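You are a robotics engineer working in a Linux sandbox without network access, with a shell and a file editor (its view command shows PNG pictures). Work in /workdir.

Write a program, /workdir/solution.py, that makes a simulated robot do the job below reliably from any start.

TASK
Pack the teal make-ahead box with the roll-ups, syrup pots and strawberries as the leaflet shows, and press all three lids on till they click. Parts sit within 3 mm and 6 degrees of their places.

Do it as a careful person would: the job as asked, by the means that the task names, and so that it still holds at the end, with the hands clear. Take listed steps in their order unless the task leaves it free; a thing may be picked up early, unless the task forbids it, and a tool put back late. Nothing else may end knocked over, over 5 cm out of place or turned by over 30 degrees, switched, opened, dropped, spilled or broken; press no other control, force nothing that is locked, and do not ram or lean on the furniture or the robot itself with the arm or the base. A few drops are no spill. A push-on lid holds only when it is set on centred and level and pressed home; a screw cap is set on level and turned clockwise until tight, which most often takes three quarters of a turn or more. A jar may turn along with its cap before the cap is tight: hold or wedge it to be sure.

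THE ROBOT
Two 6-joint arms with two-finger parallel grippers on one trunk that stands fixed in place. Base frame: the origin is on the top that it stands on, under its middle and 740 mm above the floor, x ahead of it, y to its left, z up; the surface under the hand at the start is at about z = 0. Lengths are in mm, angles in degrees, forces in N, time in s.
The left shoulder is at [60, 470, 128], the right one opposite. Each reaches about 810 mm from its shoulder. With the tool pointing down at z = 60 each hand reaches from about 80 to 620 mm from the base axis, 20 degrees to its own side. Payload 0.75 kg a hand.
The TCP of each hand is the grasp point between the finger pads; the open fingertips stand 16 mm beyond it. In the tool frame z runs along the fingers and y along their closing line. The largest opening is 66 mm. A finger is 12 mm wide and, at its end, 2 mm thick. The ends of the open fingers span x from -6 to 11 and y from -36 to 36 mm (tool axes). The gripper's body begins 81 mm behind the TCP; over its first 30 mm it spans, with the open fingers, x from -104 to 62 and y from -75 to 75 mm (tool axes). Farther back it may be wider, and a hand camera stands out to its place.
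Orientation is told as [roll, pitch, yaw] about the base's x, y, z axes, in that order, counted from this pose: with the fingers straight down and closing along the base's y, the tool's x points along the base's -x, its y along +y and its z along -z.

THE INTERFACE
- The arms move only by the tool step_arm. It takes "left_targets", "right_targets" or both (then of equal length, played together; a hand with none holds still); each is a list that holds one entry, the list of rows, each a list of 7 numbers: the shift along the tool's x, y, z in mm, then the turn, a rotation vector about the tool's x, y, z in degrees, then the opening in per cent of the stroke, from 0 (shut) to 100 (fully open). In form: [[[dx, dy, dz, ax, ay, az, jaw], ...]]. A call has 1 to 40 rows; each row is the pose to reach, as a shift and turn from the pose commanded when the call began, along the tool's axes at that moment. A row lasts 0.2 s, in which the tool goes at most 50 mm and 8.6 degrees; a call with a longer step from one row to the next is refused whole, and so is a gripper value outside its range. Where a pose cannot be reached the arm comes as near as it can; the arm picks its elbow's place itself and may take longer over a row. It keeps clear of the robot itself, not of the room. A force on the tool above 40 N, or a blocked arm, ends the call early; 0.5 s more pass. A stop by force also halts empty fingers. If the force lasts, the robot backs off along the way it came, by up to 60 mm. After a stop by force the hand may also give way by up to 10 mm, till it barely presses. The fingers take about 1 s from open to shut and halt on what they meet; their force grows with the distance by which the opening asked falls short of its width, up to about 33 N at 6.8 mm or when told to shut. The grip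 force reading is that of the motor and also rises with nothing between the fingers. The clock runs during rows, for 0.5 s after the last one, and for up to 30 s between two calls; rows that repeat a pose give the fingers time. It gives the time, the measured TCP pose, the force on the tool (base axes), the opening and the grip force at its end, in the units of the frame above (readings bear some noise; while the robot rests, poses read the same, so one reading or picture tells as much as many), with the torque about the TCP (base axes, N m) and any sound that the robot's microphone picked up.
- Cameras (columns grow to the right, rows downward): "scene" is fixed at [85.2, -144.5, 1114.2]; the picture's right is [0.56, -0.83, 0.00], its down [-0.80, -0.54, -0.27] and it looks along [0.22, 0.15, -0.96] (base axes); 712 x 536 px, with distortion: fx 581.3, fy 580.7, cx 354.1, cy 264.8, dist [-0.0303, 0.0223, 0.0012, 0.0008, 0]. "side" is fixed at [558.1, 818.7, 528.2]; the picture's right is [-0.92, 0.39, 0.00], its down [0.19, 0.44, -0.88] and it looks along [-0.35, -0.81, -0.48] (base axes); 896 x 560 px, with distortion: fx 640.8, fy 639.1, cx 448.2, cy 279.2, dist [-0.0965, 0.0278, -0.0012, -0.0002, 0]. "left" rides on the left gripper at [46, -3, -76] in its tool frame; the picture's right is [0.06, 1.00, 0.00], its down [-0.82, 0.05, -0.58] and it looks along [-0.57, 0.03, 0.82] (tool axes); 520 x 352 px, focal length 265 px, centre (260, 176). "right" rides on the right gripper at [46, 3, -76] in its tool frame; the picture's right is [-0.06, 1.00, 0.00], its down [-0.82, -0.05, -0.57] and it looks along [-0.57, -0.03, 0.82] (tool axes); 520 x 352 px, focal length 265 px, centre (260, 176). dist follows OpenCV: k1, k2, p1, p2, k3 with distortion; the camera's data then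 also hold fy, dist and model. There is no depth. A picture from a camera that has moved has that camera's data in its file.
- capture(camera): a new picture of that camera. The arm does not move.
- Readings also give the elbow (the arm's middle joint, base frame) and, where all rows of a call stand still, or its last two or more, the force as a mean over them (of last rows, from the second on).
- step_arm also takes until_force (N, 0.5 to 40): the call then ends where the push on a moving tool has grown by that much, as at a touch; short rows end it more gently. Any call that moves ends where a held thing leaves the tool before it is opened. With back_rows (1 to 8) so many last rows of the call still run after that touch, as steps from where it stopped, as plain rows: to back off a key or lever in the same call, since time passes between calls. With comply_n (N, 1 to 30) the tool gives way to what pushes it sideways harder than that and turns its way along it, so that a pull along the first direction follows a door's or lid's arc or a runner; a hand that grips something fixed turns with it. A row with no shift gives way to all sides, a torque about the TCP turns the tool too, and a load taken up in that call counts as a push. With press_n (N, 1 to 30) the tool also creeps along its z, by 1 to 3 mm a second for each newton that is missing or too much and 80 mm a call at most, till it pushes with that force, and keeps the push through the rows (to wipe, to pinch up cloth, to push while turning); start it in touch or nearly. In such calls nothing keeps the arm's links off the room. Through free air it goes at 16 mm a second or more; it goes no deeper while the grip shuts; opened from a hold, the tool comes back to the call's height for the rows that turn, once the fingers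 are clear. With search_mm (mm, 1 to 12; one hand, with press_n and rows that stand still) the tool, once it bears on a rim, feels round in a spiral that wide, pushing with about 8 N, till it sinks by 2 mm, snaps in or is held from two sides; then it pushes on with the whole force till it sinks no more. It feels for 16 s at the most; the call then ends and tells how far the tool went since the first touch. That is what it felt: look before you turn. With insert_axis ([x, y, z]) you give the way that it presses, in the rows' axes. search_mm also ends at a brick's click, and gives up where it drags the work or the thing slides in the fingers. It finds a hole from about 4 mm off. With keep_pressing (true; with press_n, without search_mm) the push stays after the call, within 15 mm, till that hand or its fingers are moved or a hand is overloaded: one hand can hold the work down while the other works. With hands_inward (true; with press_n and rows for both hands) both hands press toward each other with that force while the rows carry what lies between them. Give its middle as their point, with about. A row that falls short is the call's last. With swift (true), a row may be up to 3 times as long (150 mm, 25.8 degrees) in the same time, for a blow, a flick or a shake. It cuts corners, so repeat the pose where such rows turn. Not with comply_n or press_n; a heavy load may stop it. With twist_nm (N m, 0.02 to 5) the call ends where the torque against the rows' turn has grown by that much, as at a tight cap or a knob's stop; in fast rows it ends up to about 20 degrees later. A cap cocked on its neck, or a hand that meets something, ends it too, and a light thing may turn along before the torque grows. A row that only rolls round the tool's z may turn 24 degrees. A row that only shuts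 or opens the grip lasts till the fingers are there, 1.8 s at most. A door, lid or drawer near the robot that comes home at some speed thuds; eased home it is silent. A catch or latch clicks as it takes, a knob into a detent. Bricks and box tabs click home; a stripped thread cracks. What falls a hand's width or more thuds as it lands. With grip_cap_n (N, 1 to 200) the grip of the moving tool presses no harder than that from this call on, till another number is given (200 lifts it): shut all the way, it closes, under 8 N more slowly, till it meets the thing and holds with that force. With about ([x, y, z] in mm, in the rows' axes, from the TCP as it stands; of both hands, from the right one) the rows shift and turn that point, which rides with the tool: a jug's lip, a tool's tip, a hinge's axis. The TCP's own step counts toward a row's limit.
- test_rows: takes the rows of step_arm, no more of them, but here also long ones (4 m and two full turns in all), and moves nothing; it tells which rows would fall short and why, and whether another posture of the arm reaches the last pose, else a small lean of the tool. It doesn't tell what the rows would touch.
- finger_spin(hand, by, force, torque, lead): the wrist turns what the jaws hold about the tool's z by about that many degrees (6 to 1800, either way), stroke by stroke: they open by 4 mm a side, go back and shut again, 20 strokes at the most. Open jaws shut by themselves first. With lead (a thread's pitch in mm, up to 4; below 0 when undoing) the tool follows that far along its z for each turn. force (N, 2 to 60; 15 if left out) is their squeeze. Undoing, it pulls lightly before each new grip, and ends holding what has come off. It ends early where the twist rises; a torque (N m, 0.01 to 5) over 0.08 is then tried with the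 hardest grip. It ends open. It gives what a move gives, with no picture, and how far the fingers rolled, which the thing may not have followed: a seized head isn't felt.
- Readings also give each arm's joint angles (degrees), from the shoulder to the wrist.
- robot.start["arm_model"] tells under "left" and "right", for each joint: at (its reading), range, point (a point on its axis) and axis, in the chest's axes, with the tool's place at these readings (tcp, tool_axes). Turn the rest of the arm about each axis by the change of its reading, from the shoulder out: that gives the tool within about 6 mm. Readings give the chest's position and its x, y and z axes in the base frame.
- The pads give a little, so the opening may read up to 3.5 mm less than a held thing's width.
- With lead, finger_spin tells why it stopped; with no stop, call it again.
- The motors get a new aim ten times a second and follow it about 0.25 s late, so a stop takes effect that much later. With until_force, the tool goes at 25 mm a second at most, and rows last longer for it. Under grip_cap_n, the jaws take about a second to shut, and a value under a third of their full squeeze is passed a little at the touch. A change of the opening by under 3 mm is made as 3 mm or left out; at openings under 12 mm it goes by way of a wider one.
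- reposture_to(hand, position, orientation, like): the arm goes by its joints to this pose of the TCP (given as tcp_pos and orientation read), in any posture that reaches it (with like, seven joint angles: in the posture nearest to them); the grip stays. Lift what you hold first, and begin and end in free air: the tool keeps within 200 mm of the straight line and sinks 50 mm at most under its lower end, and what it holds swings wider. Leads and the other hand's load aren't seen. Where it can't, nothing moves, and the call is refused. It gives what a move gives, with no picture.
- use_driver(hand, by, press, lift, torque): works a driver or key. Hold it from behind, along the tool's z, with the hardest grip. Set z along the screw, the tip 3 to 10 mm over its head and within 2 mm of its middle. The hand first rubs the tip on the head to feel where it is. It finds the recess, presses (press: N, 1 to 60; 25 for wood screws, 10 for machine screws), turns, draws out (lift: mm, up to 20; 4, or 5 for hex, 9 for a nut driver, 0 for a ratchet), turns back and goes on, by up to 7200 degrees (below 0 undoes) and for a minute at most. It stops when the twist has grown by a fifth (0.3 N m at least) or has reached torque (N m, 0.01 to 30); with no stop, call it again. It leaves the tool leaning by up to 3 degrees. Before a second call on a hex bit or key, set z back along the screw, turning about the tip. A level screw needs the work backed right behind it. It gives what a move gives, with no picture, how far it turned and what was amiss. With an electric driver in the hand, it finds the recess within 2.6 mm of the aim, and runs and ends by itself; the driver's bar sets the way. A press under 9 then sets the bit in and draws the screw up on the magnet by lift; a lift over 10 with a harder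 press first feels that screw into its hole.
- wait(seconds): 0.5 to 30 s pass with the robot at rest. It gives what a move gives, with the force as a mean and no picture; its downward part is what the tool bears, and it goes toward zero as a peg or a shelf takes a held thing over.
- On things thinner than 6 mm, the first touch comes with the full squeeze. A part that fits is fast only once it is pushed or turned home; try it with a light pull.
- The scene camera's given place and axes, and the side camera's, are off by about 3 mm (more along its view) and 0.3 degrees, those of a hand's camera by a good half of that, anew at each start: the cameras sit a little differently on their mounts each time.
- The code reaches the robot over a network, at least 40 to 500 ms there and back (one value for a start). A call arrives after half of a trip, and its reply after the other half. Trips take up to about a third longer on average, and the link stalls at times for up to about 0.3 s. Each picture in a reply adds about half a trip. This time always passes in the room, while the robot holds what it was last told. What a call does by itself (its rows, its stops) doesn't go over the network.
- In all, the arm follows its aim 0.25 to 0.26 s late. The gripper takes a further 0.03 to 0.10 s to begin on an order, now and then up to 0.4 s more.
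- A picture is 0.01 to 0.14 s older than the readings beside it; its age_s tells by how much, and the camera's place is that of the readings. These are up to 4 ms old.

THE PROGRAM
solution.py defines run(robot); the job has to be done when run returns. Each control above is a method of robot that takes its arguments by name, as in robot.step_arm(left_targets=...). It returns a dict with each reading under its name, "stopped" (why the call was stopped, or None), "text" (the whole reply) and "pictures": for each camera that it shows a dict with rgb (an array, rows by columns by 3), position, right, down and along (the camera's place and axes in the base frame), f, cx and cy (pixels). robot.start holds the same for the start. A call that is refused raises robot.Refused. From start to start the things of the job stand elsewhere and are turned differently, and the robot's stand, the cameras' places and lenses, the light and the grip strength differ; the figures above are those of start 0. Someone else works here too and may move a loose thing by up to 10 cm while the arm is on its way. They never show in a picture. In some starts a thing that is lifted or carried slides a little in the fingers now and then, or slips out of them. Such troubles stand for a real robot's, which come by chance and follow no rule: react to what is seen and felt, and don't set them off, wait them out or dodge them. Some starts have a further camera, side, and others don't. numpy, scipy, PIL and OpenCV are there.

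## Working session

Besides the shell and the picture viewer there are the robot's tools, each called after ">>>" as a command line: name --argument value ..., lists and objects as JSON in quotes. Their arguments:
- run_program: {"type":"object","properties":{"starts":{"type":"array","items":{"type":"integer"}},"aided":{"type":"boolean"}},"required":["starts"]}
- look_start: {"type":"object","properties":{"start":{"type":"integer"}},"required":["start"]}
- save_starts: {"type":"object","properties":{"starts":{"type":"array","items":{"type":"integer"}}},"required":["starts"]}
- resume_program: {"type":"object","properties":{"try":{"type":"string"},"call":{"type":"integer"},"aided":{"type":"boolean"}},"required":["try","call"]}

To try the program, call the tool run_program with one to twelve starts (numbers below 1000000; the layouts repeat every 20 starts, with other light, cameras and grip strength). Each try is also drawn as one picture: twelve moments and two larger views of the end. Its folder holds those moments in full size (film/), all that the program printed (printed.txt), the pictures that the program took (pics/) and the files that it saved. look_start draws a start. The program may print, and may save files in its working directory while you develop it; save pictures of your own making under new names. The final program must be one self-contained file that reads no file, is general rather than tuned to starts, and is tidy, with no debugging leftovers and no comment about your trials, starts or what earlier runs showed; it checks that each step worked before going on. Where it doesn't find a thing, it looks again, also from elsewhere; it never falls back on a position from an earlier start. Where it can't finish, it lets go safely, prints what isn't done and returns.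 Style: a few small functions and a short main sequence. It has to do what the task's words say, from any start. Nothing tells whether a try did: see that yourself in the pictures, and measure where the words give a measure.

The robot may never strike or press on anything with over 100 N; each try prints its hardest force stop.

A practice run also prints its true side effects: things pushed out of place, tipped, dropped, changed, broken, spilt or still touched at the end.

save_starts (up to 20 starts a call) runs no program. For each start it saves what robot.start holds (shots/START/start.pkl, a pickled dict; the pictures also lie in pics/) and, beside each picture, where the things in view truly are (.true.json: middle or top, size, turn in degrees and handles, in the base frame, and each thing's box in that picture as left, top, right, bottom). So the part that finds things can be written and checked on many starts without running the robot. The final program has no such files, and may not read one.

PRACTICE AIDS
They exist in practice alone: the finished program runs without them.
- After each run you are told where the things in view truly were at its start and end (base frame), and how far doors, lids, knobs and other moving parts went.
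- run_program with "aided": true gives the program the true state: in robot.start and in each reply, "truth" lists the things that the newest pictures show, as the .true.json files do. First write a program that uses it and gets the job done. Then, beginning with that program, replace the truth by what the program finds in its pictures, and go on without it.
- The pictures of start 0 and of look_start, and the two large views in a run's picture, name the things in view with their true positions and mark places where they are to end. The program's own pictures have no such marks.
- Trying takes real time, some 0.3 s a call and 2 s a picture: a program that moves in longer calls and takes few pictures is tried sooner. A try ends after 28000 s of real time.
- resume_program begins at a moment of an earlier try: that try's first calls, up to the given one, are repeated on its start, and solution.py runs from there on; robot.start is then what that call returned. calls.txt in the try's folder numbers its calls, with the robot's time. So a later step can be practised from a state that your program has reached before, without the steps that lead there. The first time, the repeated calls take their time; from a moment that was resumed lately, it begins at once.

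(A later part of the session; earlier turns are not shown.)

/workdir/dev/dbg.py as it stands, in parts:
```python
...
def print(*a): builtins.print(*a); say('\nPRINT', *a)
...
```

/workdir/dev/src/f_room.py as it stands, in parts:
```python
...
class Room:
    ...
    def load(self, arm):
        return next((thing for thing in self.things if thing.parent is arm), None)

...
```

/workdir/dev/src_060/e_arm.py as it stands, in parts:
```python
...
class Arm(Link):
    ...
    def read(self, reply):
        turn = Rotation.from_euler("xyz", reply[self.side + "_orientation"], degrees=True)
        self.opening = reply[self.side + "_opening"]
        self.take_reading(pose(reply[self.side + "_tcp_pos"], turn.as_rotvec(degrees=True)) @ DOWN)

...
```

```bash
cd /workdir && python3 - <<'E'
import glob,re
for f in sorted(glob.glob('/workdir/runs/063_*/trace.txt')):
    L=open(f).read().split('\n'); out=[]
    for i,l in enumerate(L):
        if l.startswith('FISH '): out.append('\n   '+l[:60])
        elif l.startswith('FISHED'): out.append(' => '+l[7:])
        elif l.startswith('Setback'): out.append(' ['+l[8:48]+']')
        elif l.startswith('GAVEUP'): out.append(' '+l)
        elif l.startswith('RES') and 'True' in l: out.append('\n   '+l[:50])
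    print(f.split('/')[-2],''.join(out))
E
```

```text
063_start0 
   FISH True False 47 left [ 0.  0. 90.] => True False 0 False [stopped in row 18 (left hand): the held ]
   FISH True False 47 left [-10.  14. -20.] => True False 115 False GAVEUP 115
   FISH True False -47 left [ 0.  0. 90.] [stopped in row 4 (left hand): the held t]
   FISH True False -47 left [ -0.   0. -60.] => True False 29 True
   FISH False True -47 left [ 0.  0. 20.] => False True 0 False
   FISH True False -47 left [ 0.  0. 90.] [stopped in row 5 (left hand): the held t]
   FISH True False -47 left [-17.  -5. -60.] [the left hand falls short]
   FISH True False -47 left [-16.  -7. -40.] [the left hand falls short]
   FISH True False -47 left [-17.  -5. -60.] [the left hand falls short]
   FISH True False -47 left [ -5.  20. 119.] => True False 18 False
   FISH False True -47 left [0. 0. 0.] => False True 0 False [stopped in row 6 (left hand): the held t]
   FISH False True -47 left [-12.   2. -20.] => False True 132 False [the strawberry is not where it was] GAVEUP 132
063_start13 
063_start15 
   FISH True False 47 left [ 0.  0. 90.] => True False 0 False
   FISH True False -47 left [ 0.  0. 90.] => True False 0 False
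   FISH True False 47 left [ -0.   0. -90.] [stopped in row 4 (left hand): the held t]
   FISH True False 47 left [ -0.   0. -60.] [stopped in row 4 (left hand): the held t]
   FISH True False 47 left [ -0.   0. -60.] [stopped in row 4 (left hand): the held t]
   FISH True False 47 left [ -0.   0. -60.] [stopped in row 4 (left hand): the held t]
   FISH True False 47 left [ 9. -9. 90.] => True False 0 False
   RES 5 0 left 47 true -8.1 -5.0 4 tilt 24 True [5, 
   FISH True False -47 left [ 0.  0. 90.] => True False 0 False
   FISH True True 47 left [ 0.  0. 90.] => True True 0 False
   FISH True False -47 left [ 0.  0. 90.] => True False 0 False
   FISH True False 47 left [ 9. -9. 90.] => True False 0 False
   FISH True False -47 left [ 0.  0. 90.] => True False 0 False
   FISH True False 47 left [ 0.  0. 90.] => True False 0 False
063_start16 
   FISH True False 47 left [ 0.  0. 90.] [stopped in row 4 (left hand): the held t]
   FISH True False 47 left [ 0.  0. 90.] => True False 18 False
   FISH False True 47 left [0. 0. 0.] => False True 0 False
   FISH True False -47 left [ 0.  0. 90.] [stopped in row 5 (left hand): the held t]
   FISH True False -47 left [ 0.  0. 90.] => True False 39 False
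   FISH False True -47 left [ 11.  -6. -60.] => False True 142 False [the strawberry is not where it was] GAVEUP 142
   FISH True False 47 left [ 0.  0. 90.] [stopped in row 4 (left hand): the held t]
   FISH True False 47 left [-14.  10.  20.] => True False 0 False [stopped in row 9 (left hand): the held t] GAVEUP 132
063_start2 
   FISH True False 47 left [ 0.  0. 90.] => True False 0 False
   FISH True False -47 left [ 0.  0. 90.] => True False 0 False
   FISH True False 47 left [ 0.  0. 90.] => True False 0 False
   RES 5 0 left 47 true -3.9 -2.4 4 tilt 18 True [6, 
   FISH True False -47 left [ 0.  0. 90.] => True False 0 False
   FISH True True 47 left [ 0.  0. 90.] => True True 0 False
   FISH True False -47 left [ 0.  0. 90.] => True False 0 False
   FISH True False 47 left [ 0.  0. 90.] => True False 0 False
   FISH True False -47 left [ 0.  0. 90.] => True False 0 False
   RES 5 0 left -47 true -4.1 -5.0 1 tilt 18 True [6,
   FISH True False 47 left [ 0.  0. 90.] => True False 0 False
   FISH True True -47 left [ 9. -9. 90.] [the fingers do not get round the strawbe]
   FISH True True -47 left [ 9. -9. 90.] [stopped in row 7 (left hand): the held t]
   FISH True False -47 left [ 9.  9. 90.] [the fingers do not get round the strawbe]
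   FISH True False -47 left [ 0.  0. 90.] => True False 18 True
063_start3 
   FISH True False 47 left [ -0.   0. -90.] [the fingers do not get round the strawbe]
   FISH True False 47 left [ 0.  0. 90.] => True False 0 False
   FISH True False -47 left [ 0.  0. 90.] => True False 0 False
   FISH True False 47 left [ 9. -9. 90.] => True False 0 False
   FISH True False -47 left [ 0.  0. 90.] => True False 0 False
   FISH True False 47 left [ 0.  0. 90.] => True False 0 False
   FISH True False -47 left [ 0.  0. 90.] [stopped in row 6 (left hand): the held t]
   FISH True False -47 left [-17.  -5. -60.] [the left hand falls short]
   FISH True False -47 left [-17.  -5. -60.] [the left hand falls short]
   FISH True False -47 left [-9.  9. 90.] => True False 18 False
   FISH False True -47 left [0. 0. 0.] => False True 0 False
   FISH True False 47 left [ 0.  0. 90.] => True False 0 False
   RES 5 5 left 47 true -9.1 -2.0 8 tilt 29 True [6, 
   FISH True False -47 left [ 0.  0. 90.] [stopped in row 5 (left hand): the held t]
   FISH True False -47 left [  7.  13. 119.] [the fingers do not get round the strawbe]
   FISH True False -47 left [ 9.  9. 90.] => True False 29 False
   FISH False True -47 left [ 0.  0. 20.] => False True 0 False
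063_start5  [the strawberry is not where it was]
   RES 5 5 left -47 true -1.2 -2.4 6 tilt 18 True [6,
   FISH True False 47 left [ 9. -9. 90.] => True False 0 False
   FISH True True -47 left [ 0.  0. 90.] => True True 0 False
   FISH True False 47 left [ -0.   0. -90.] => True False 0 False
   FISH True False -47 left [ 0.  0. 90.] => True False 0 False [stopped in row 23 (left hand): the held ]
   FISH True False -47 left [-6. 11. 60.] [stopped in row 37 (left hand): the held ] [the strawberry is not where it was] [the strawberry is not where it was] [the strawberry is not where it was] [the strawberry is not where it was] [the strawberry is not where it was] GAVEUP 114
   FISH True False 47 left [ -0.   0. -90.] [stopped in row 24 (left hand): the held ] GAVEUP
063_start6 
   RES 5 0 left 47 true -2.1 -3.0 4 tilt 18 True [5, 
   FISH True True 47 left [ 0.  0. 90.] => True True 29 False
   FISH False True 47 left [ 0.  0. 20.] => False True 0 False
   FISH True False -47 left [ 0.  0. 90.] => True False 18 True
   FISH False True -47 left [ 0.  0. 20.] => False True 0 False
   FISH True False 47 left [ 0.  0. 90.] => True False 0 False
   FISH True False -47 left [ 0.  0. 90.] => True False 0 False
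   FISH True False 47 left [ 0.  0. 90.] => True False 0 False
   FISH True False -47 left [ 0.  0. 90.] => True False 29 False
   FISH False True -47 left [ 0.  0. 20.] => False True 0 False
   FISH True False 47 left [ 0.  0. 90.] => True False 0 False
   RES 5 0 left 47 true -7.1 -2.0 7 tilt 29 True [4, 
   FISH True False -47 left [ 0.  0. 90.] => True False 0 False
   FISH True True 47 left [ 0.  0. 90.] => True True 29 False
063_start8 
   FISH True False 47 left [ 9. -9. 90.] [stopped in row 4 (left hand): the held t]
   FISH True False 47 left [ -0.   0. -60.] [the fingers do not get round the strawbe]
   FISH True False 47 left [ -0.   0. -60.] => True False 0 False
   RES 5 0 left 47 true -7.1 -2.0 7 tilt 29 True [4, 
   FISH True False -47 left [ 0.  0. 90.] [stopped in row 5 (left hand): the held t]
   FISH True False -47 left [ 0.  0. 90.] [stopped in row 5 (left hand): the held t]
   FISH True False -47 left [ 0.  0. 90.] [stopped in row 31 (left hand): the held ] GAVEUP 109
   FISH True True 47 left [-24.  -4.  20.] [the left hand falls short]
   FISH True True 47 left [-24.  -0.   0.] [the left hand falls short]
   FISH True True 47 left [-24.  -4.  20.] [the left hand falls short]
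   FISH True True 47 left [-24.  -0.   0.] [the left hand falls short]
   FISH True True 47 left [-24.  -4.  20.] [the left hand falls short] GAVEUP
063_start9 
   FISH True False 47 left [ 0.  0. 90.] => True False 0 False
   RES 5 0 left 47 true -4.1 -3.0 4 tilt 18 True [6, 
   FISH True False -47 left [ 0.  0. 90.] [stopped in row 6 (left hand): the held t]
   FISH True False -47 left [ 5. 17. 60.] [the fingers do not get round the strawbe]
   FISH True False -47 left [ 9.  9. 90.] => True False 39 False
   FISH False True -47 left [ 11.  -6. -60.] => False True 142 False [the strawberry is not where it was] GAVEUP 142
   FISH True True 47 left [ 0.  0. 90.] => True True 0 False
   FISH True False 47 left [ 0.  0. 90.] [stopped in row 15 (left hand): the held ]
   FISH True False 47 left [ -0.   0. -20.] => True False 115 False GAVEUP 115
```

```bash
cd /workdir && grep -E "^LOOK (27|34|36|38|39|40) " runs/058_start179/trace.txt | tr ';' '\n' | grep "long div"; grep -E "^LOOK (29|32|33|34) " runs/062_start203/trace.txt | tr ';' '\n' | grep "long div"; python3 - <<'E'
import pickle, glob, numpy as np
R = sum((pickle.load(open(f, 'rb')) for f in glob.glob('/workdir/w/slide_*.pkl')), [])
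for r in R:
    if r[4] != 0 and r[7] > max(.7, r[5] + .12) and abs(r[8]) >= 4: print(r[0][9:],r[1],r[2][0],r[3][0], '%.0f>%.0f %.2f'%(r[4], r[8], r[7]), end=' | ')
E
grep -h -B12 "^Setback stopped in row \(18\|9\|23\|6\) " runs/063_start{0,16,5}/trace.txt | grep "  #\|Setback\|^--" | cut -c1-90 | head -60
```

```text
 long divider <0.76/0.76/0 0.78/0.79/0> ERR(6.2 10.7 0.4|0.4)
 long divider <0.04/0.13/2 0.62/0.66/9 0.76/0.75/7> d[-0.9 -6.8  1.3 10.7 -0.9 -2. ] ERR(2.7 15.8 1.8|0.4)
 long divider <0.67/0.66/1 0.65/0.65/0> d[ 0.6 -0.2 -1.6  0.1  0.2 -0.1] ERR(2.7 16.8 -1.2|0.4)
 long divider <0.65/0.66/0 0.67/0.68/1> ERR(22.0 -0.7 -2.9|0.4)
 long divider <0.47/0.46/6 0.48/0.46/0 0.75/0.75/13> d[-16.4   0.1   3.3   0.2   0.7  -0.2] ERR(4.6 -0.8 0.4|0.2)
 long divider <0.82/0.82/1 0.86/0.87/0> ERR(5.2 -0.9 0.1|0.4)
LOOK 29 #75 right 0.2s: long divider <0.73/0.74/1 0.78/0.78/0> ERR(1.6 12.2 0.4|0.1)
 long divider <0.73/0.75/1 0.77/0.78/1> ERR(-9.0 1.2 0.2|0.1)
 long divider <0.58/0.55/1 0.91/0.85/6> d[-11.   -0.    0.8  -0.    0.8   0. ]
 long divider <0.96/0.95/0 0.98/0.96/0>
169 29 l f -39>-52 0.97 | 169 34 l o -13>-52 0.92 | 170 29 l f -39>-77 0.90 | 170 30 l f -40>-52 0.91 | 170 46 s o 19>-7 0.91 | 170 50 s o 21>-5 0.89 | 171 31 l f -40>-53 0.92 | 171 46 s o 34>-5 0.87 | 171 49 s o -41>-81 0.82 | 171 51 s o -41>-80 0.82 | 172 27 l f 20>5 0.85 | 172 28 l f -25>-53 0.93 | 172 42 s o -41>-80 0.87 | 173 35 l o -13>-54 0.91 | 173 48 s o -25>-62 0.94 | 174 45 l o -36>-63 0.74 | 175 31 l o -27>-66 0.82 | 176 35 l o -36>-63 0.90 | 176 37 l o -30>-55 0.97 | 177 31 l o -37>-74 0.85 | 177 36 l o 35>8 0.91 | 179 12 l f 27>-11 0.79 | 179 26 l f -39>-77 0.96 | 179 27 l f -29>-54 0.95 | 179 28 l f 19>-10 0.84 | 179 34 l f -29>-16 0.95 | 179 36 l f -40>-17 0.93 | 179 37 l o -30>-56 0.82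 | 179 38 l o -33>-72 0.92 | 180 45 l f -17>-56 0.91 | 180 46 l o -37>-49 0.82 | 200 42 l f -36>-76 0.94 | 200 44 l f 34>-8 0.82 | 200 58 s o -31>-71 0.85 | 202 26 l f -39>-78 0.73 | 202 27 l f -40>-53 0.86 | 202 29 l o -22>-60 0.80 | 202 32 l o -19>-58 0.92 | 202 34 l o -37>-76 0.95 | 202 41 s f 17>-10 0.89 | 203 28 l f 31>-12 0.90 | 203 29 l f -40>-53 0.95 | 203 30 l f -41>-53 0.86 | 203 32 l o -31>-11 0.95 | 203 41 s f -34>5 0.91 | 203 47 s o -41>-68 0.83 | 203 49 s o -41>-79 0.87 | 205 28 l f -25>-52 0.95 | 208 29 l f -37>-76 0.80 | 208 32 l o -13>-51 0.83 | 208 35 l o -23>-48 0.95 | 208 37 l o -20>-47 0.96 | 208 45 s o -25>-64 0.77 | 208 46 s o -41>-66 0.78 | 208 48 s o -20>-60 0.76 | 208 50 s o 27>-12 0.76 | 212 29 l o 34>7 0.85 | 213 28 l f -24>-50 0.91 | 213 29 l o -14>-54 0.80 | 214 30 l f -36>-49 0.90 | 214 33 l o 39>11 0.74 | 215 29 l f -37>-76 0.95 | 215 31 l f -25>-51 0.90 | 215 45 s o -25>-65 0.77 | 216 31 l f -17>-56 0.94 | 216 35 l o 34>19 0.79 | 217 33 l o -19>-58 0.83 | 217 45 s o 19>-7 0.85 | 218 31 l f -14>-54 0.98 | -- grasp strawberry left
  #232 t=441 l (267.3 193.5 95.2 | 0.8 tilt 8.5) o59.8 F[1.4, -2.9, 0.0] g0.0   
  #233 t=444 l (263.6 189.5 58.4 | 0.8 tilt 8.2) o59.8 F[-0.3, -0.3, 1.1] g0.2 {'until_for
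  #235 t=446 l (261.3 185.6 25.8 | 0.6 tilt 8.2) o59.8 F[1.2, -0.9, 1.4] g0.1 {'until_forc
  #236 t=450 l (260.1 186.4 24.3 | 0.4 tilt 8.2) o38.8 F[0.8, 0.2, 0.3] g5.4 {'grip_cap_n'
  #237 t=452 l (260.0 186.3 49.2 | 0.4 tilt 8.1) o38.8 F[-0.6, -0.2, -1.8] g5.4    miss [-
-- insert strawberry left
-- carry strawberry left
  #239 t=455 l (259.6 186.7 120.2 | 0.8 tilt 8.2) o38.8 F[0.3, 0.1, -2.6] g5.1    miss [ 0
  #240 t=461 l (238.3 -37.8 120.2 | 90.1 tilt 1.8) o9.9 F[-0.1, -2.3, 0.4] g0.0  stopped i
Setback stopped in row 18 (left hand): the held thing left the tool; the commanded pose is
--
-- approach strawberry left
  #424 t=911 l (293.5 288.4 138.7 | 16.7 tilt 3.8) o66.0 F[2.3, -1.1, -0.1] g0.1    miss [
  #426 t=913 l (260.3 275.9 95.1 | 16.7 tilt 3.7) o66.0 F[0.7, 0.0, 1.0] g0.1    miss [-0.
-- grasp strawberry left
  #428 t=916 l (259.8 276.1 93.4 | 16.6 tilt 3.4) o47.9 F[0.4, -1.7, 0.9] g0.0   
  #429 t=918 l (261.5 274.7 58.4 | 16.2 tilt 3.3) o47.9 F[-0.8, -0.3, 1.6] g0.0 {'until_fo
  #431 t=921 l (260.9 272.8 24.6 | 16.0 tilt 3.3) o47.9 F[-0.6, -1.0, 1.1] g0.0 {'until_fo
  #432 t=923 l (260.1 272.4 23.1 | 16.0 tilt 3.3) o39.1 F[0.2, -0.6, 2.0] g5.2 {'grip_cap_
  #433 t=925 l (260.3 272.2 49.0 | 16.2 tilt 3.5) o28.9 F[-0.6, -0.3, -2.4] g0.2  stopped 
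Setback stopped in row 6 (left hand): the held thing left the tool; the commanded pose is 
--
-- grasp strawberry left
  #419 t=790 l (252.7 293.4 97.2 | 8.6 tilt 8.1) o53.5 F[1.4, -0.4, -1.1] g0.2   
  #420 t=792 l (249.7 291.3 59.7 | 8.8 tilt 7.8) o53.5 F[-0.2, 0.0, 1.7] g0.0 {'until_forc
  #422 t=795 l (247.2 286.6 25.4 | 8.4 tilt 8.2) o53.5 F[0.5, 0.2, 2.1] g0.0 {'until_force
  #423 t=797 l (246.5 286.2 24.5 | 8.4 tilt 8.4) o37.8 F[-0.2, 1.0, 1.2] g4.9 {'grip_cap_n
  #424 t=799 l (245.4 286.3 49.1 | 8.4 tilt 8.6) o37.8 F[0.3, 0.4, -2.6] g5.5    miss [-1.
-- insert strawberry left
-- carry strawberry left
  #426 t=802 l (245.1 286.9 120.7 | 8.3 tilt 8.6) o24.4 F[0.5, -0.8, -1.5] g0.1  stopped i
Setback stopped in row 9 (left hand): the held thing left the tool; the commanded pose is 
--
-- grasp strawberry left
  #397 t=673 l (250.2 271.1 94.6 | 5.6 tilt 5.9) o55.9 F[1.4, -1.5, 0.6] g0.1   
  #398 t=675 l (246.4 267.8 60.9 | 5.5 tilt 6.1) o55.9 F[0.0, -0.6, 1.0] g0.1 {'until_forc
  #400 t=678 l (244.6 265.5 25.9 | 5.3 tilt 6.4) o55.9 F[-0.5, 0.3, 1.3] g0.0 {'until_forc
  #401 t=680 l (243.7 265.4 24.9 | 5.6 tilt 6.3) o40.3 F[1.1, 0.5, 4.7] g4.9 {'grip_cap_n'
  #402 t=682 l (243.1 265.6 50.1 | 5.4 tilt 6.3) o40.3 F[0.7, -0.1, -2.6] g4.5    miss [-0
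-- insert strawberry left
-- carry strawberry left
  #404 t=685 l (241.8 266.6 119.9 | 5.3 tilt 6.4) o40.3 F[-0.3, -0.2, -2.8] g4.9    miss [
  #405 t=690 l (147.5 -34.2 121.6 | 89.7 tilt 1.8) o29.2 F[-0.2, -1.8, 0.4] g0.0  stopped 
Setback stopped in row 23 (left hand): the held thing left the tool; the commanded pose is
```

```bash
cd /workdir && cp dev/final_061.py solution.py && wc -l dev/src/*.py && cat dev/mk.sh && cat dev/src/f_room.py
```

```text
  172 dev/src/a_geometry.py
  253 dev/src/b_vision.py
  218 dev/src/c_parts.py
   70 dev/src/d_belief.py
  244 dev/src/e_arm.py
  304 dev/src/f_room.py
  596 dev/src/g_job.py
 1857 total
#!/bin/bash
cd /workdir; cat dev/src/*.py dev/dbg.py > solution.py && cd w && python3 -c "import sys; sys.path.insert(0,'..'); import solution" && awk 'length>120{print FILENAME": "FNR}' ../dev/src/*.py


# ---------------------------------------------------------------- looking

Shot = namedtuple("Shot", "camera view hands")
Sighting = namedtuple("Sighting", "score sure place doubt perched")


def best_of(sightings):
    return max(sightings, key=lambda sighting: sighting.score)


class Thing(Link):
    def __init__(self, belief, kind):
        super().__init__(belief, level(300, 0, -100), np.zeros((6, 6)), vague=kind.vague)
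        self.kind, self.known = kind, False
        self.slacks = []          # covariances of what may befall it unseen, the likeliest first
        self.rough = False        # only the scene camera has told its place
        self.perched = False      # it was found lying on other things, at a height that is still unsure
        self.origin = None        # where it was taken from
        self.hunches = []         # poses at which to try it when it is lost
        self.tried = []           # the tool poses in which a hand has come for it in vain
        self.seeds = None         # where a berry's seeds lie, in the frame of its axis
        self.keel = np.eye(4)     # how a berry has rolled over, which its outline hardly shows
        self.tumbles = 0

    def rest(self, place, doubt, parent=None):
        """Takes it to stand free at about this place in the room."""
        self.restart(inv(parent.place()) @ place if parent else place, doubt, parent)
        self.slacks, self.keel = [self.kind.doubt(5, 0, 0)], np.eye(4)
        if self.kind is not BOX and not parent:
            self.slacks.append(self.kind.doubt(5, 4, 5))

    def lose(self):
        self.rest(self.place(), np.zeros((6, 6)))
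        self.known = False

    def span_z(self):
        """The heights of its lowest and its highest point."""
        heights = carried(self.place(), np.vstack(self.kind.body.corners))[:, 2]
        return heights.min(), heights.max()

    def covers(self, place):
        """Whether a place lies within its bounds, seen from above."""
        return (abs((inv(self.place()) @ place)[:2, 3]) < self.kind.body.bounds[-1, :2]).all()

    def overlaps(self, place, other):
        """Whether at this place it would take up the same room as a thing that cannot bear it."""
        bearers = [TRAY] + [BOX, RACK] * (self.origin is not None) + [POT] * (self.kind is CAP)
        if self in other.ancestors() or other.kind in bearers and other.kind is not self.kind:
            return False
        T = inv(other.place()) @ place
        return other.kind.encloses(self.kind, T) or self.kind.encloses(other.kind, inv(T))

    def hold(self, arm, grip):
        """Takes it to be centred between the fingers, which have closed at about this grip."""
        kind, pinch = self.kind, adjoint(grip @ pose(PAD) @ level(z=-self.kind.past))
        off = twist(inv(arm.place()) @ self.place() @ grip) * (1, 0, 1, 0, 1, 0)
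        along, up, slide = (0.3, 1.5, 0) if kind.soft else (0.7, 0.7, 4.5)
        doubt = variances(along, 0.2, up, 0.4, 1, 0.3 if kind.squeeze > 10 else 1)
        self.restart(nudged(np.eye(4), off) @ inv(grip) @ self.keel, pinch @ doubt @ pinch.T, arm)
        self.tried = []
        self.slacks = [pinch @ variances(slide, 0.3, 5.5, *np.multiply(kind.swing, k)) @ pinch.T for k in (1, 3)]

    def nestle(self):
        """Takes what lies on the rack to lie within its cradle, whatever its shaded side suggests."""
        miss = min(self.pose[1, 3] - np.array(CRADLES), key=abs)
        if isinstance(self.parent, Thing) and self.parent.kind is RACK and abs(miss) < 5:
            excess = miss - np.clip(miss, -0.7, 0.7)
            self.pose = level(y=-excess) @ self.pose
            self.loosen(variances(0, excess, 0, 0, 0, 0))

    def held(self):
        return isinstance(self.parent, Arm)

    def rolled(self):
        """Whether it has rolled over and there is still hope of righting it."""
        return self.keel[2, 2] < 1 and len(self.tried) < 6

    def bears(self):
        return any(link.parent is self for link in self.belief.links)

    def shape(self):
        """Its shape, flattened if it is soft and between the fingers."""
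        if not (self.kind.soft and self.held()):
            return self.kind.shape
        flat, turn = np.clip(self.parent.opening / self.kind.width, 0.7, 1), self.pose[:3, :3]
        return Shape([solid @ turn.T * (1, flat, flat ** -0.5) @ turn for solid in self.kind.solids])


class Room:
    """The robot, its cameras and the things round it."""

    def __init__(self, robot):
        self.robot, self.belief = robot, Belief()
        self.arms = {side: Arm(robot, side, self.belief) for side in SHOULDERS}
        self.cameras = {side: Link(self.belief, arm.mount, variances(2, 2, 2.5, 0.25, 0.25, 0.25), arm)
                        for side, arm in self.arms.items()}
        self.cameras["scene"] = Link(self.belief, View(robot.start["pictures"]["scene"]).told_pose,
                                     variances(0, 0, 10, 0, 0, 0))
        self.things = [Thing(self.belief, kind) for kind in KINDS for _ in range(kind.count)]
        self.box = next(thing for thing in self.things if thing.kind is BOX)
        self.shots = {}           # the newest of each camera

    def other(self, arm):
        return next(other for other in self.arms.values() if other is not arm)

    def load(self, arm):
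        return next((thing for thing in self.things if thing.parent is arm), None)

    def free_arms(self):
        return [arm for arm in self.arms.values() if not self.load(arm)]

    def clicked(self):
        return any(arm.clicked for arm in self.arms.values())

    def known(self, but=None):
        return [thing for thing in self.things if thing.known and thing is not but]

    def capture(self, name):
        view = View(self.robot.capture(camera=name)["pictures"][name])
        if name in self.arms:
            self.arms[name].take_reading(view.told_pose @ inv(self.arms[name].mount))
        hands = [(arm, Shape(both_fingers(FINGER, arm.opening) + HAND, 100)) for arm in self.arms.values()]
        self.shots[name] = Shot(self.cameras[name], view, hands)
        return self.shots[name]

    def calibrate_mount(self, side):
        """The open fingers show how a hand's camera sits on its mount; two pictures blur each other's background."""
        arm = self.arms[side]
        arm.set_jaw(STROKE)
        reading, shot = arm.read_pose, self.capture(side)
        arm.mount = inv(reading) @ shot.view.told_pose
        arm.take_reading(reading)
        shot.view.image = (shot.view.image + View(self.robot.start["pictures"][side]).image) / 2
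        fingers = Link(self.belief, np.eye(4), np.zeros((6, 6)), arm)
        T, _, doubt = self.belief.between(shot.camera, fingers)
        fit = match(shot.view, Shape(both_fingers(FINGER_OUTLINE, arm.opening)), [black], T, doubt)
        if fit and fit.share > 0.6:
            self.belief.update(shot.camera, fingers, fit)

    def calibrate_arm(self, arm):
        """Measures the box with a hand's camera; tells whether that agrees with what was believed of the arm."""
        shot, doubt = self.capture(arm.side), self.belief.doubt.copy()
        narrow = self.fit(shot, self.box)
        arm.loosen(ARM_DOUBT)
        self.box.loosen(BOX.doubt(4, 0, 0))
        wide = self.fit(shot, self.box)
        agrees = not (narrow and wide) or wide.score < narrow.score + 0.13 and narrow.surprise < 20
        if agrees:
            self.belief.doubt = doubt
        seen = self.measure(shot, self.box)
        if seen is False:
            self.box.lose()
        return agrees and seen

    def fit(self, shot, thing, slack=0):
        back = inv(shot.camera.place())
        covers = [(other.kind.body, back @ other.place(), 0.7) for other in self.known(but=thing)]
        covers += [(shape, back @ arm.place(), 1.0) for arm, shape in shot.hands]
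        T, _, doubt = self.belief.between(shot.camera, thing)
        return match(shot.view, thing.shape(), thing.kind.tints, T, doubt + slack, covers)

    def measure(self, shot, thing, slacks=()):
        """True if a thing is seen, False if it is plainly missing, else None.

        It is taken to have moved within the first slack if that fits clearly better,
        and within a later one only if nothing else fits.
        """
        best, taken = self.fit(shot, thing), 0
        if best is None:
            return None
        seen = max(best.share, best.score) > 0.5 and best.surprise < 20
        for slack in slacks:
            fit = self.fit(shot, thing, slack)
            gain = fit and min(50, best.length / 3.3) * (fit.score - best.score) - (fit.surprise - best.surprise) / 2
            if fit and fit.share > 0.62 and fit.score > 0.5 and gain > 6:
                best, taken, seen = fit, slack, True
            if seen:
                break
        if not seen:
            return False if best.share < 0.35 and best.score < 0.5 else None
        thing.loosen(taken + thing.rough * thing.kind.doubt(30, 0, 0))
        thing.rough = False
        self.belief.update(shot.camera, thing, best)
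        thing.nestle()
        return True

    def align(self, shot, tray):
        """Corrects the place of a tray, whose rim is too unclear to correct the camera by."""
        fit = self.fit(shot, tray)
        if fit and fit.share > 0.8 and fit.length > 300 and fit.surprise < 7:
            tray.rest(upright(shot.camera.place() @ fit.pose, 0), TRAY.doubt(5, 0.4, 0.2))

    def look(self, name, *focus):
        """Measures what a camera sees and seeks the lost things in focus; tells what was seen."""
        shot, seen = self.capture(name), {}
        in_turn = sorted(self.known(), key=lambda t: (t is not self.box, t in focus[-1:], t not in focus))
        for thing in in_turn if name in self.arms else ():
            if thing.kind is TRAY:
                self.align(shot, thing)
            else:
                seen[thing] = self.measure(shot, thing, thing.slacks if thing in focus else ())
        for thing in focus:
            if not thing.known:
                seen[thing] = self.seek(shot, thing)
        return seen

    def note_seeds(self, name, berry):
        """Learns from a camera's newest picture where the seeds of a berry lie."""
        camera, view, _ = self.shots[name]
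        T = inv(camera.place()) @ berry.place() @ berry.keel
        berry.seeds = carried(inv(T @ BERRY_AXIS), seeds_on(view, BERRY.shape, T))

    def check_seeds(self, name, berry):
        """Tells by the seeds whether a berry has rolled over since the same camera saw it from the same side."""
        if berry.tumbles < 3 and self.look(name, berry)[berry] and len(berry.seeds) > 20:
            camera, view, _ = self.shots[name]
            T = inv(camera.place()) @ berry.place()
            scores = [seed_score(view, berry.seeds, T @ rest @ BERRY_AXIS) for rest in BERRY_RESTS]
            if max(scores) > max(1.05, scores[0] + 0.2):
                berry.keel, berry.tumbles = BERRY_RESTS[np.argmax(scores)], berry.tumbles + 1

    def gaps(self, shape, T, but):
        """How near a shape at T comes to each of the things in the room."""
        gaps = [15]
        for thing in self.known(but):
            body, there = thing.kind.body, inv(thing.place()) @ T
            if but not in thing.ancestors():
                gaps.append(min(body.gap(carried(there, shape.points)), shape.gap(carried(inv(there), body.points))))
        return np.array(gaps)

    def standing(self, kind, x, y, yaw):
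        """The pose of a thing that stands here on the table, a tray or the box."""
        floor = TRAY_FLOOR * any(other.kind is TRAY and other.covers(level(x, y)) for other in self.known())
        if self.box.known and self.box.covers(level(x, y)):
            floor = 49 if kind is LID else 4
        return level(x, y, floor * (1.7 if kind is ROLL else 1) - kind.bottom, yaw)

    def rivals(self, thing, place):
        return [other for other in self.known() if thing.overlaps(place, other)]

    def vacant(self, thing, place, score=1):
        """Whether a thing may be here; what was taken for the short divider may prove a part of the long one."""
        return all(thing.kind is LONG and other.kind is SHORT and other.origin is None and score > 0.62
                   for other in self.rivals(thing, place))

    def guesses(self, thing, eye, place):
        """The poses, with their covariances, in which a thing would look from the point eye as it does at this place.

        What has been carried may have fallen on top of what the box holds.
        """
        kind = thing.kind
        options = [(place, kind.doubt(5, 2.5 if kind is ROLL else 0.4, 0.2))]
        taken = any(other.kind is kind and other.covers(place) for other in self.known())
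        if thing.origin is not None and self.box.known and self.box.bears() and not taken:
            ray = eye - carried(place, kind.shape.bounds.mean(0))
            heaps = [pose(ray * height / ray[2]) @ place for height in (16, 32, 48)]
            options += [(heap, kind.doubt(5, 5, 8)) for heap in heaps if self.box.covers(heap)]
        return [(guess @ level(yaw=twin), doubt) for (guess, doubt), twin in product(options, kind.twins)
                if self.vacant(thing, guess @ level(yaw=twin))]

    def sight(self, shot, thing, guess, doubt):
        """How well a lost thing fits near a guess."""
        thing.rest(guess, doubt)
        fit = self.fit(shot, thing)
        if fit is None:
            return Sighting(0, False, guess, doubt, False)
        place = shot.camera.place() @ fit.pose
        perched = doubt[3, 3] > 1
        place = place if perched else upright(place, guess[2, 3])
        flaw = thing.kind.plate and 0.25 * dullness(shot.view, thing.kind.shape, fit.pose)
        share, score = fit.share - flaw, fit.score - flaw
        vacant = self.vacant(thing, place, score)
        return Sighting(score * vacant - 0.08 * perched, vacant and max(share, score) > 0.55, place, doubt, perched)

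    def sightings(self, shot, thing):
        """The best fit of a lost thing at each hunch and at each likely place, the best of them first."""
        kind, camera, last = thing.kind, shot.camera.place(), thing.place()
        places = thing.hunches + [self.standing(kind, *place) for place in likely_places(shot.view, camera, kind)]
        groups = filter(None, (self.guesses(thing, camera[:3, 3], place) for place in places))
        found = []
        for rank, group in enumerate(islice(groups, len(thing.hunches) + max(5, 18 // len(kind.twins)))):
            if thing is self.box and thing.origin is not None:
                group = [guess for guess in group if abs(wrap(heading(guess[0]) - heading(last))) <= 90]
            best = best_of(self.sight(shot, thing, *guess) for guess in group)
            slid = [best.place @ level(x) for x in (-39, -26, -13, 13, 26, 39) if kind.plate and best.score > 0.2]
            best = best_of([best, *(self.sight(shot, thing, place, best.doubt) for place in slid)])
            found.append(best._replace(score=best.score - 0.05 * min(rank, 3)))
        thing.rest(last, np.zeros((6, 6)))
        return sorted(found, key=lambda sighting: -sighting.score)

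    def seek(self, shot, thing):
        """Takes a lost thing to be where it fits best, if it fits well enough."""
        best = next((sighting for sighting in self.sightings(shot, thing) if sighting.sure), None)
        if best is None:
            return False
        for other in self.rivals(thing, best.place):
            other.lose()
        thing.rest(best.place, best.doubt, self.box if self.box.known and self.box.covers(best.place) else None)
        thing.known, thing.rough, thing.perched, thing.hunches = True, thing is not self.box, best.perched, []
        if shot.camera.parent:
            self.measure(shot, thing)
        return True
```

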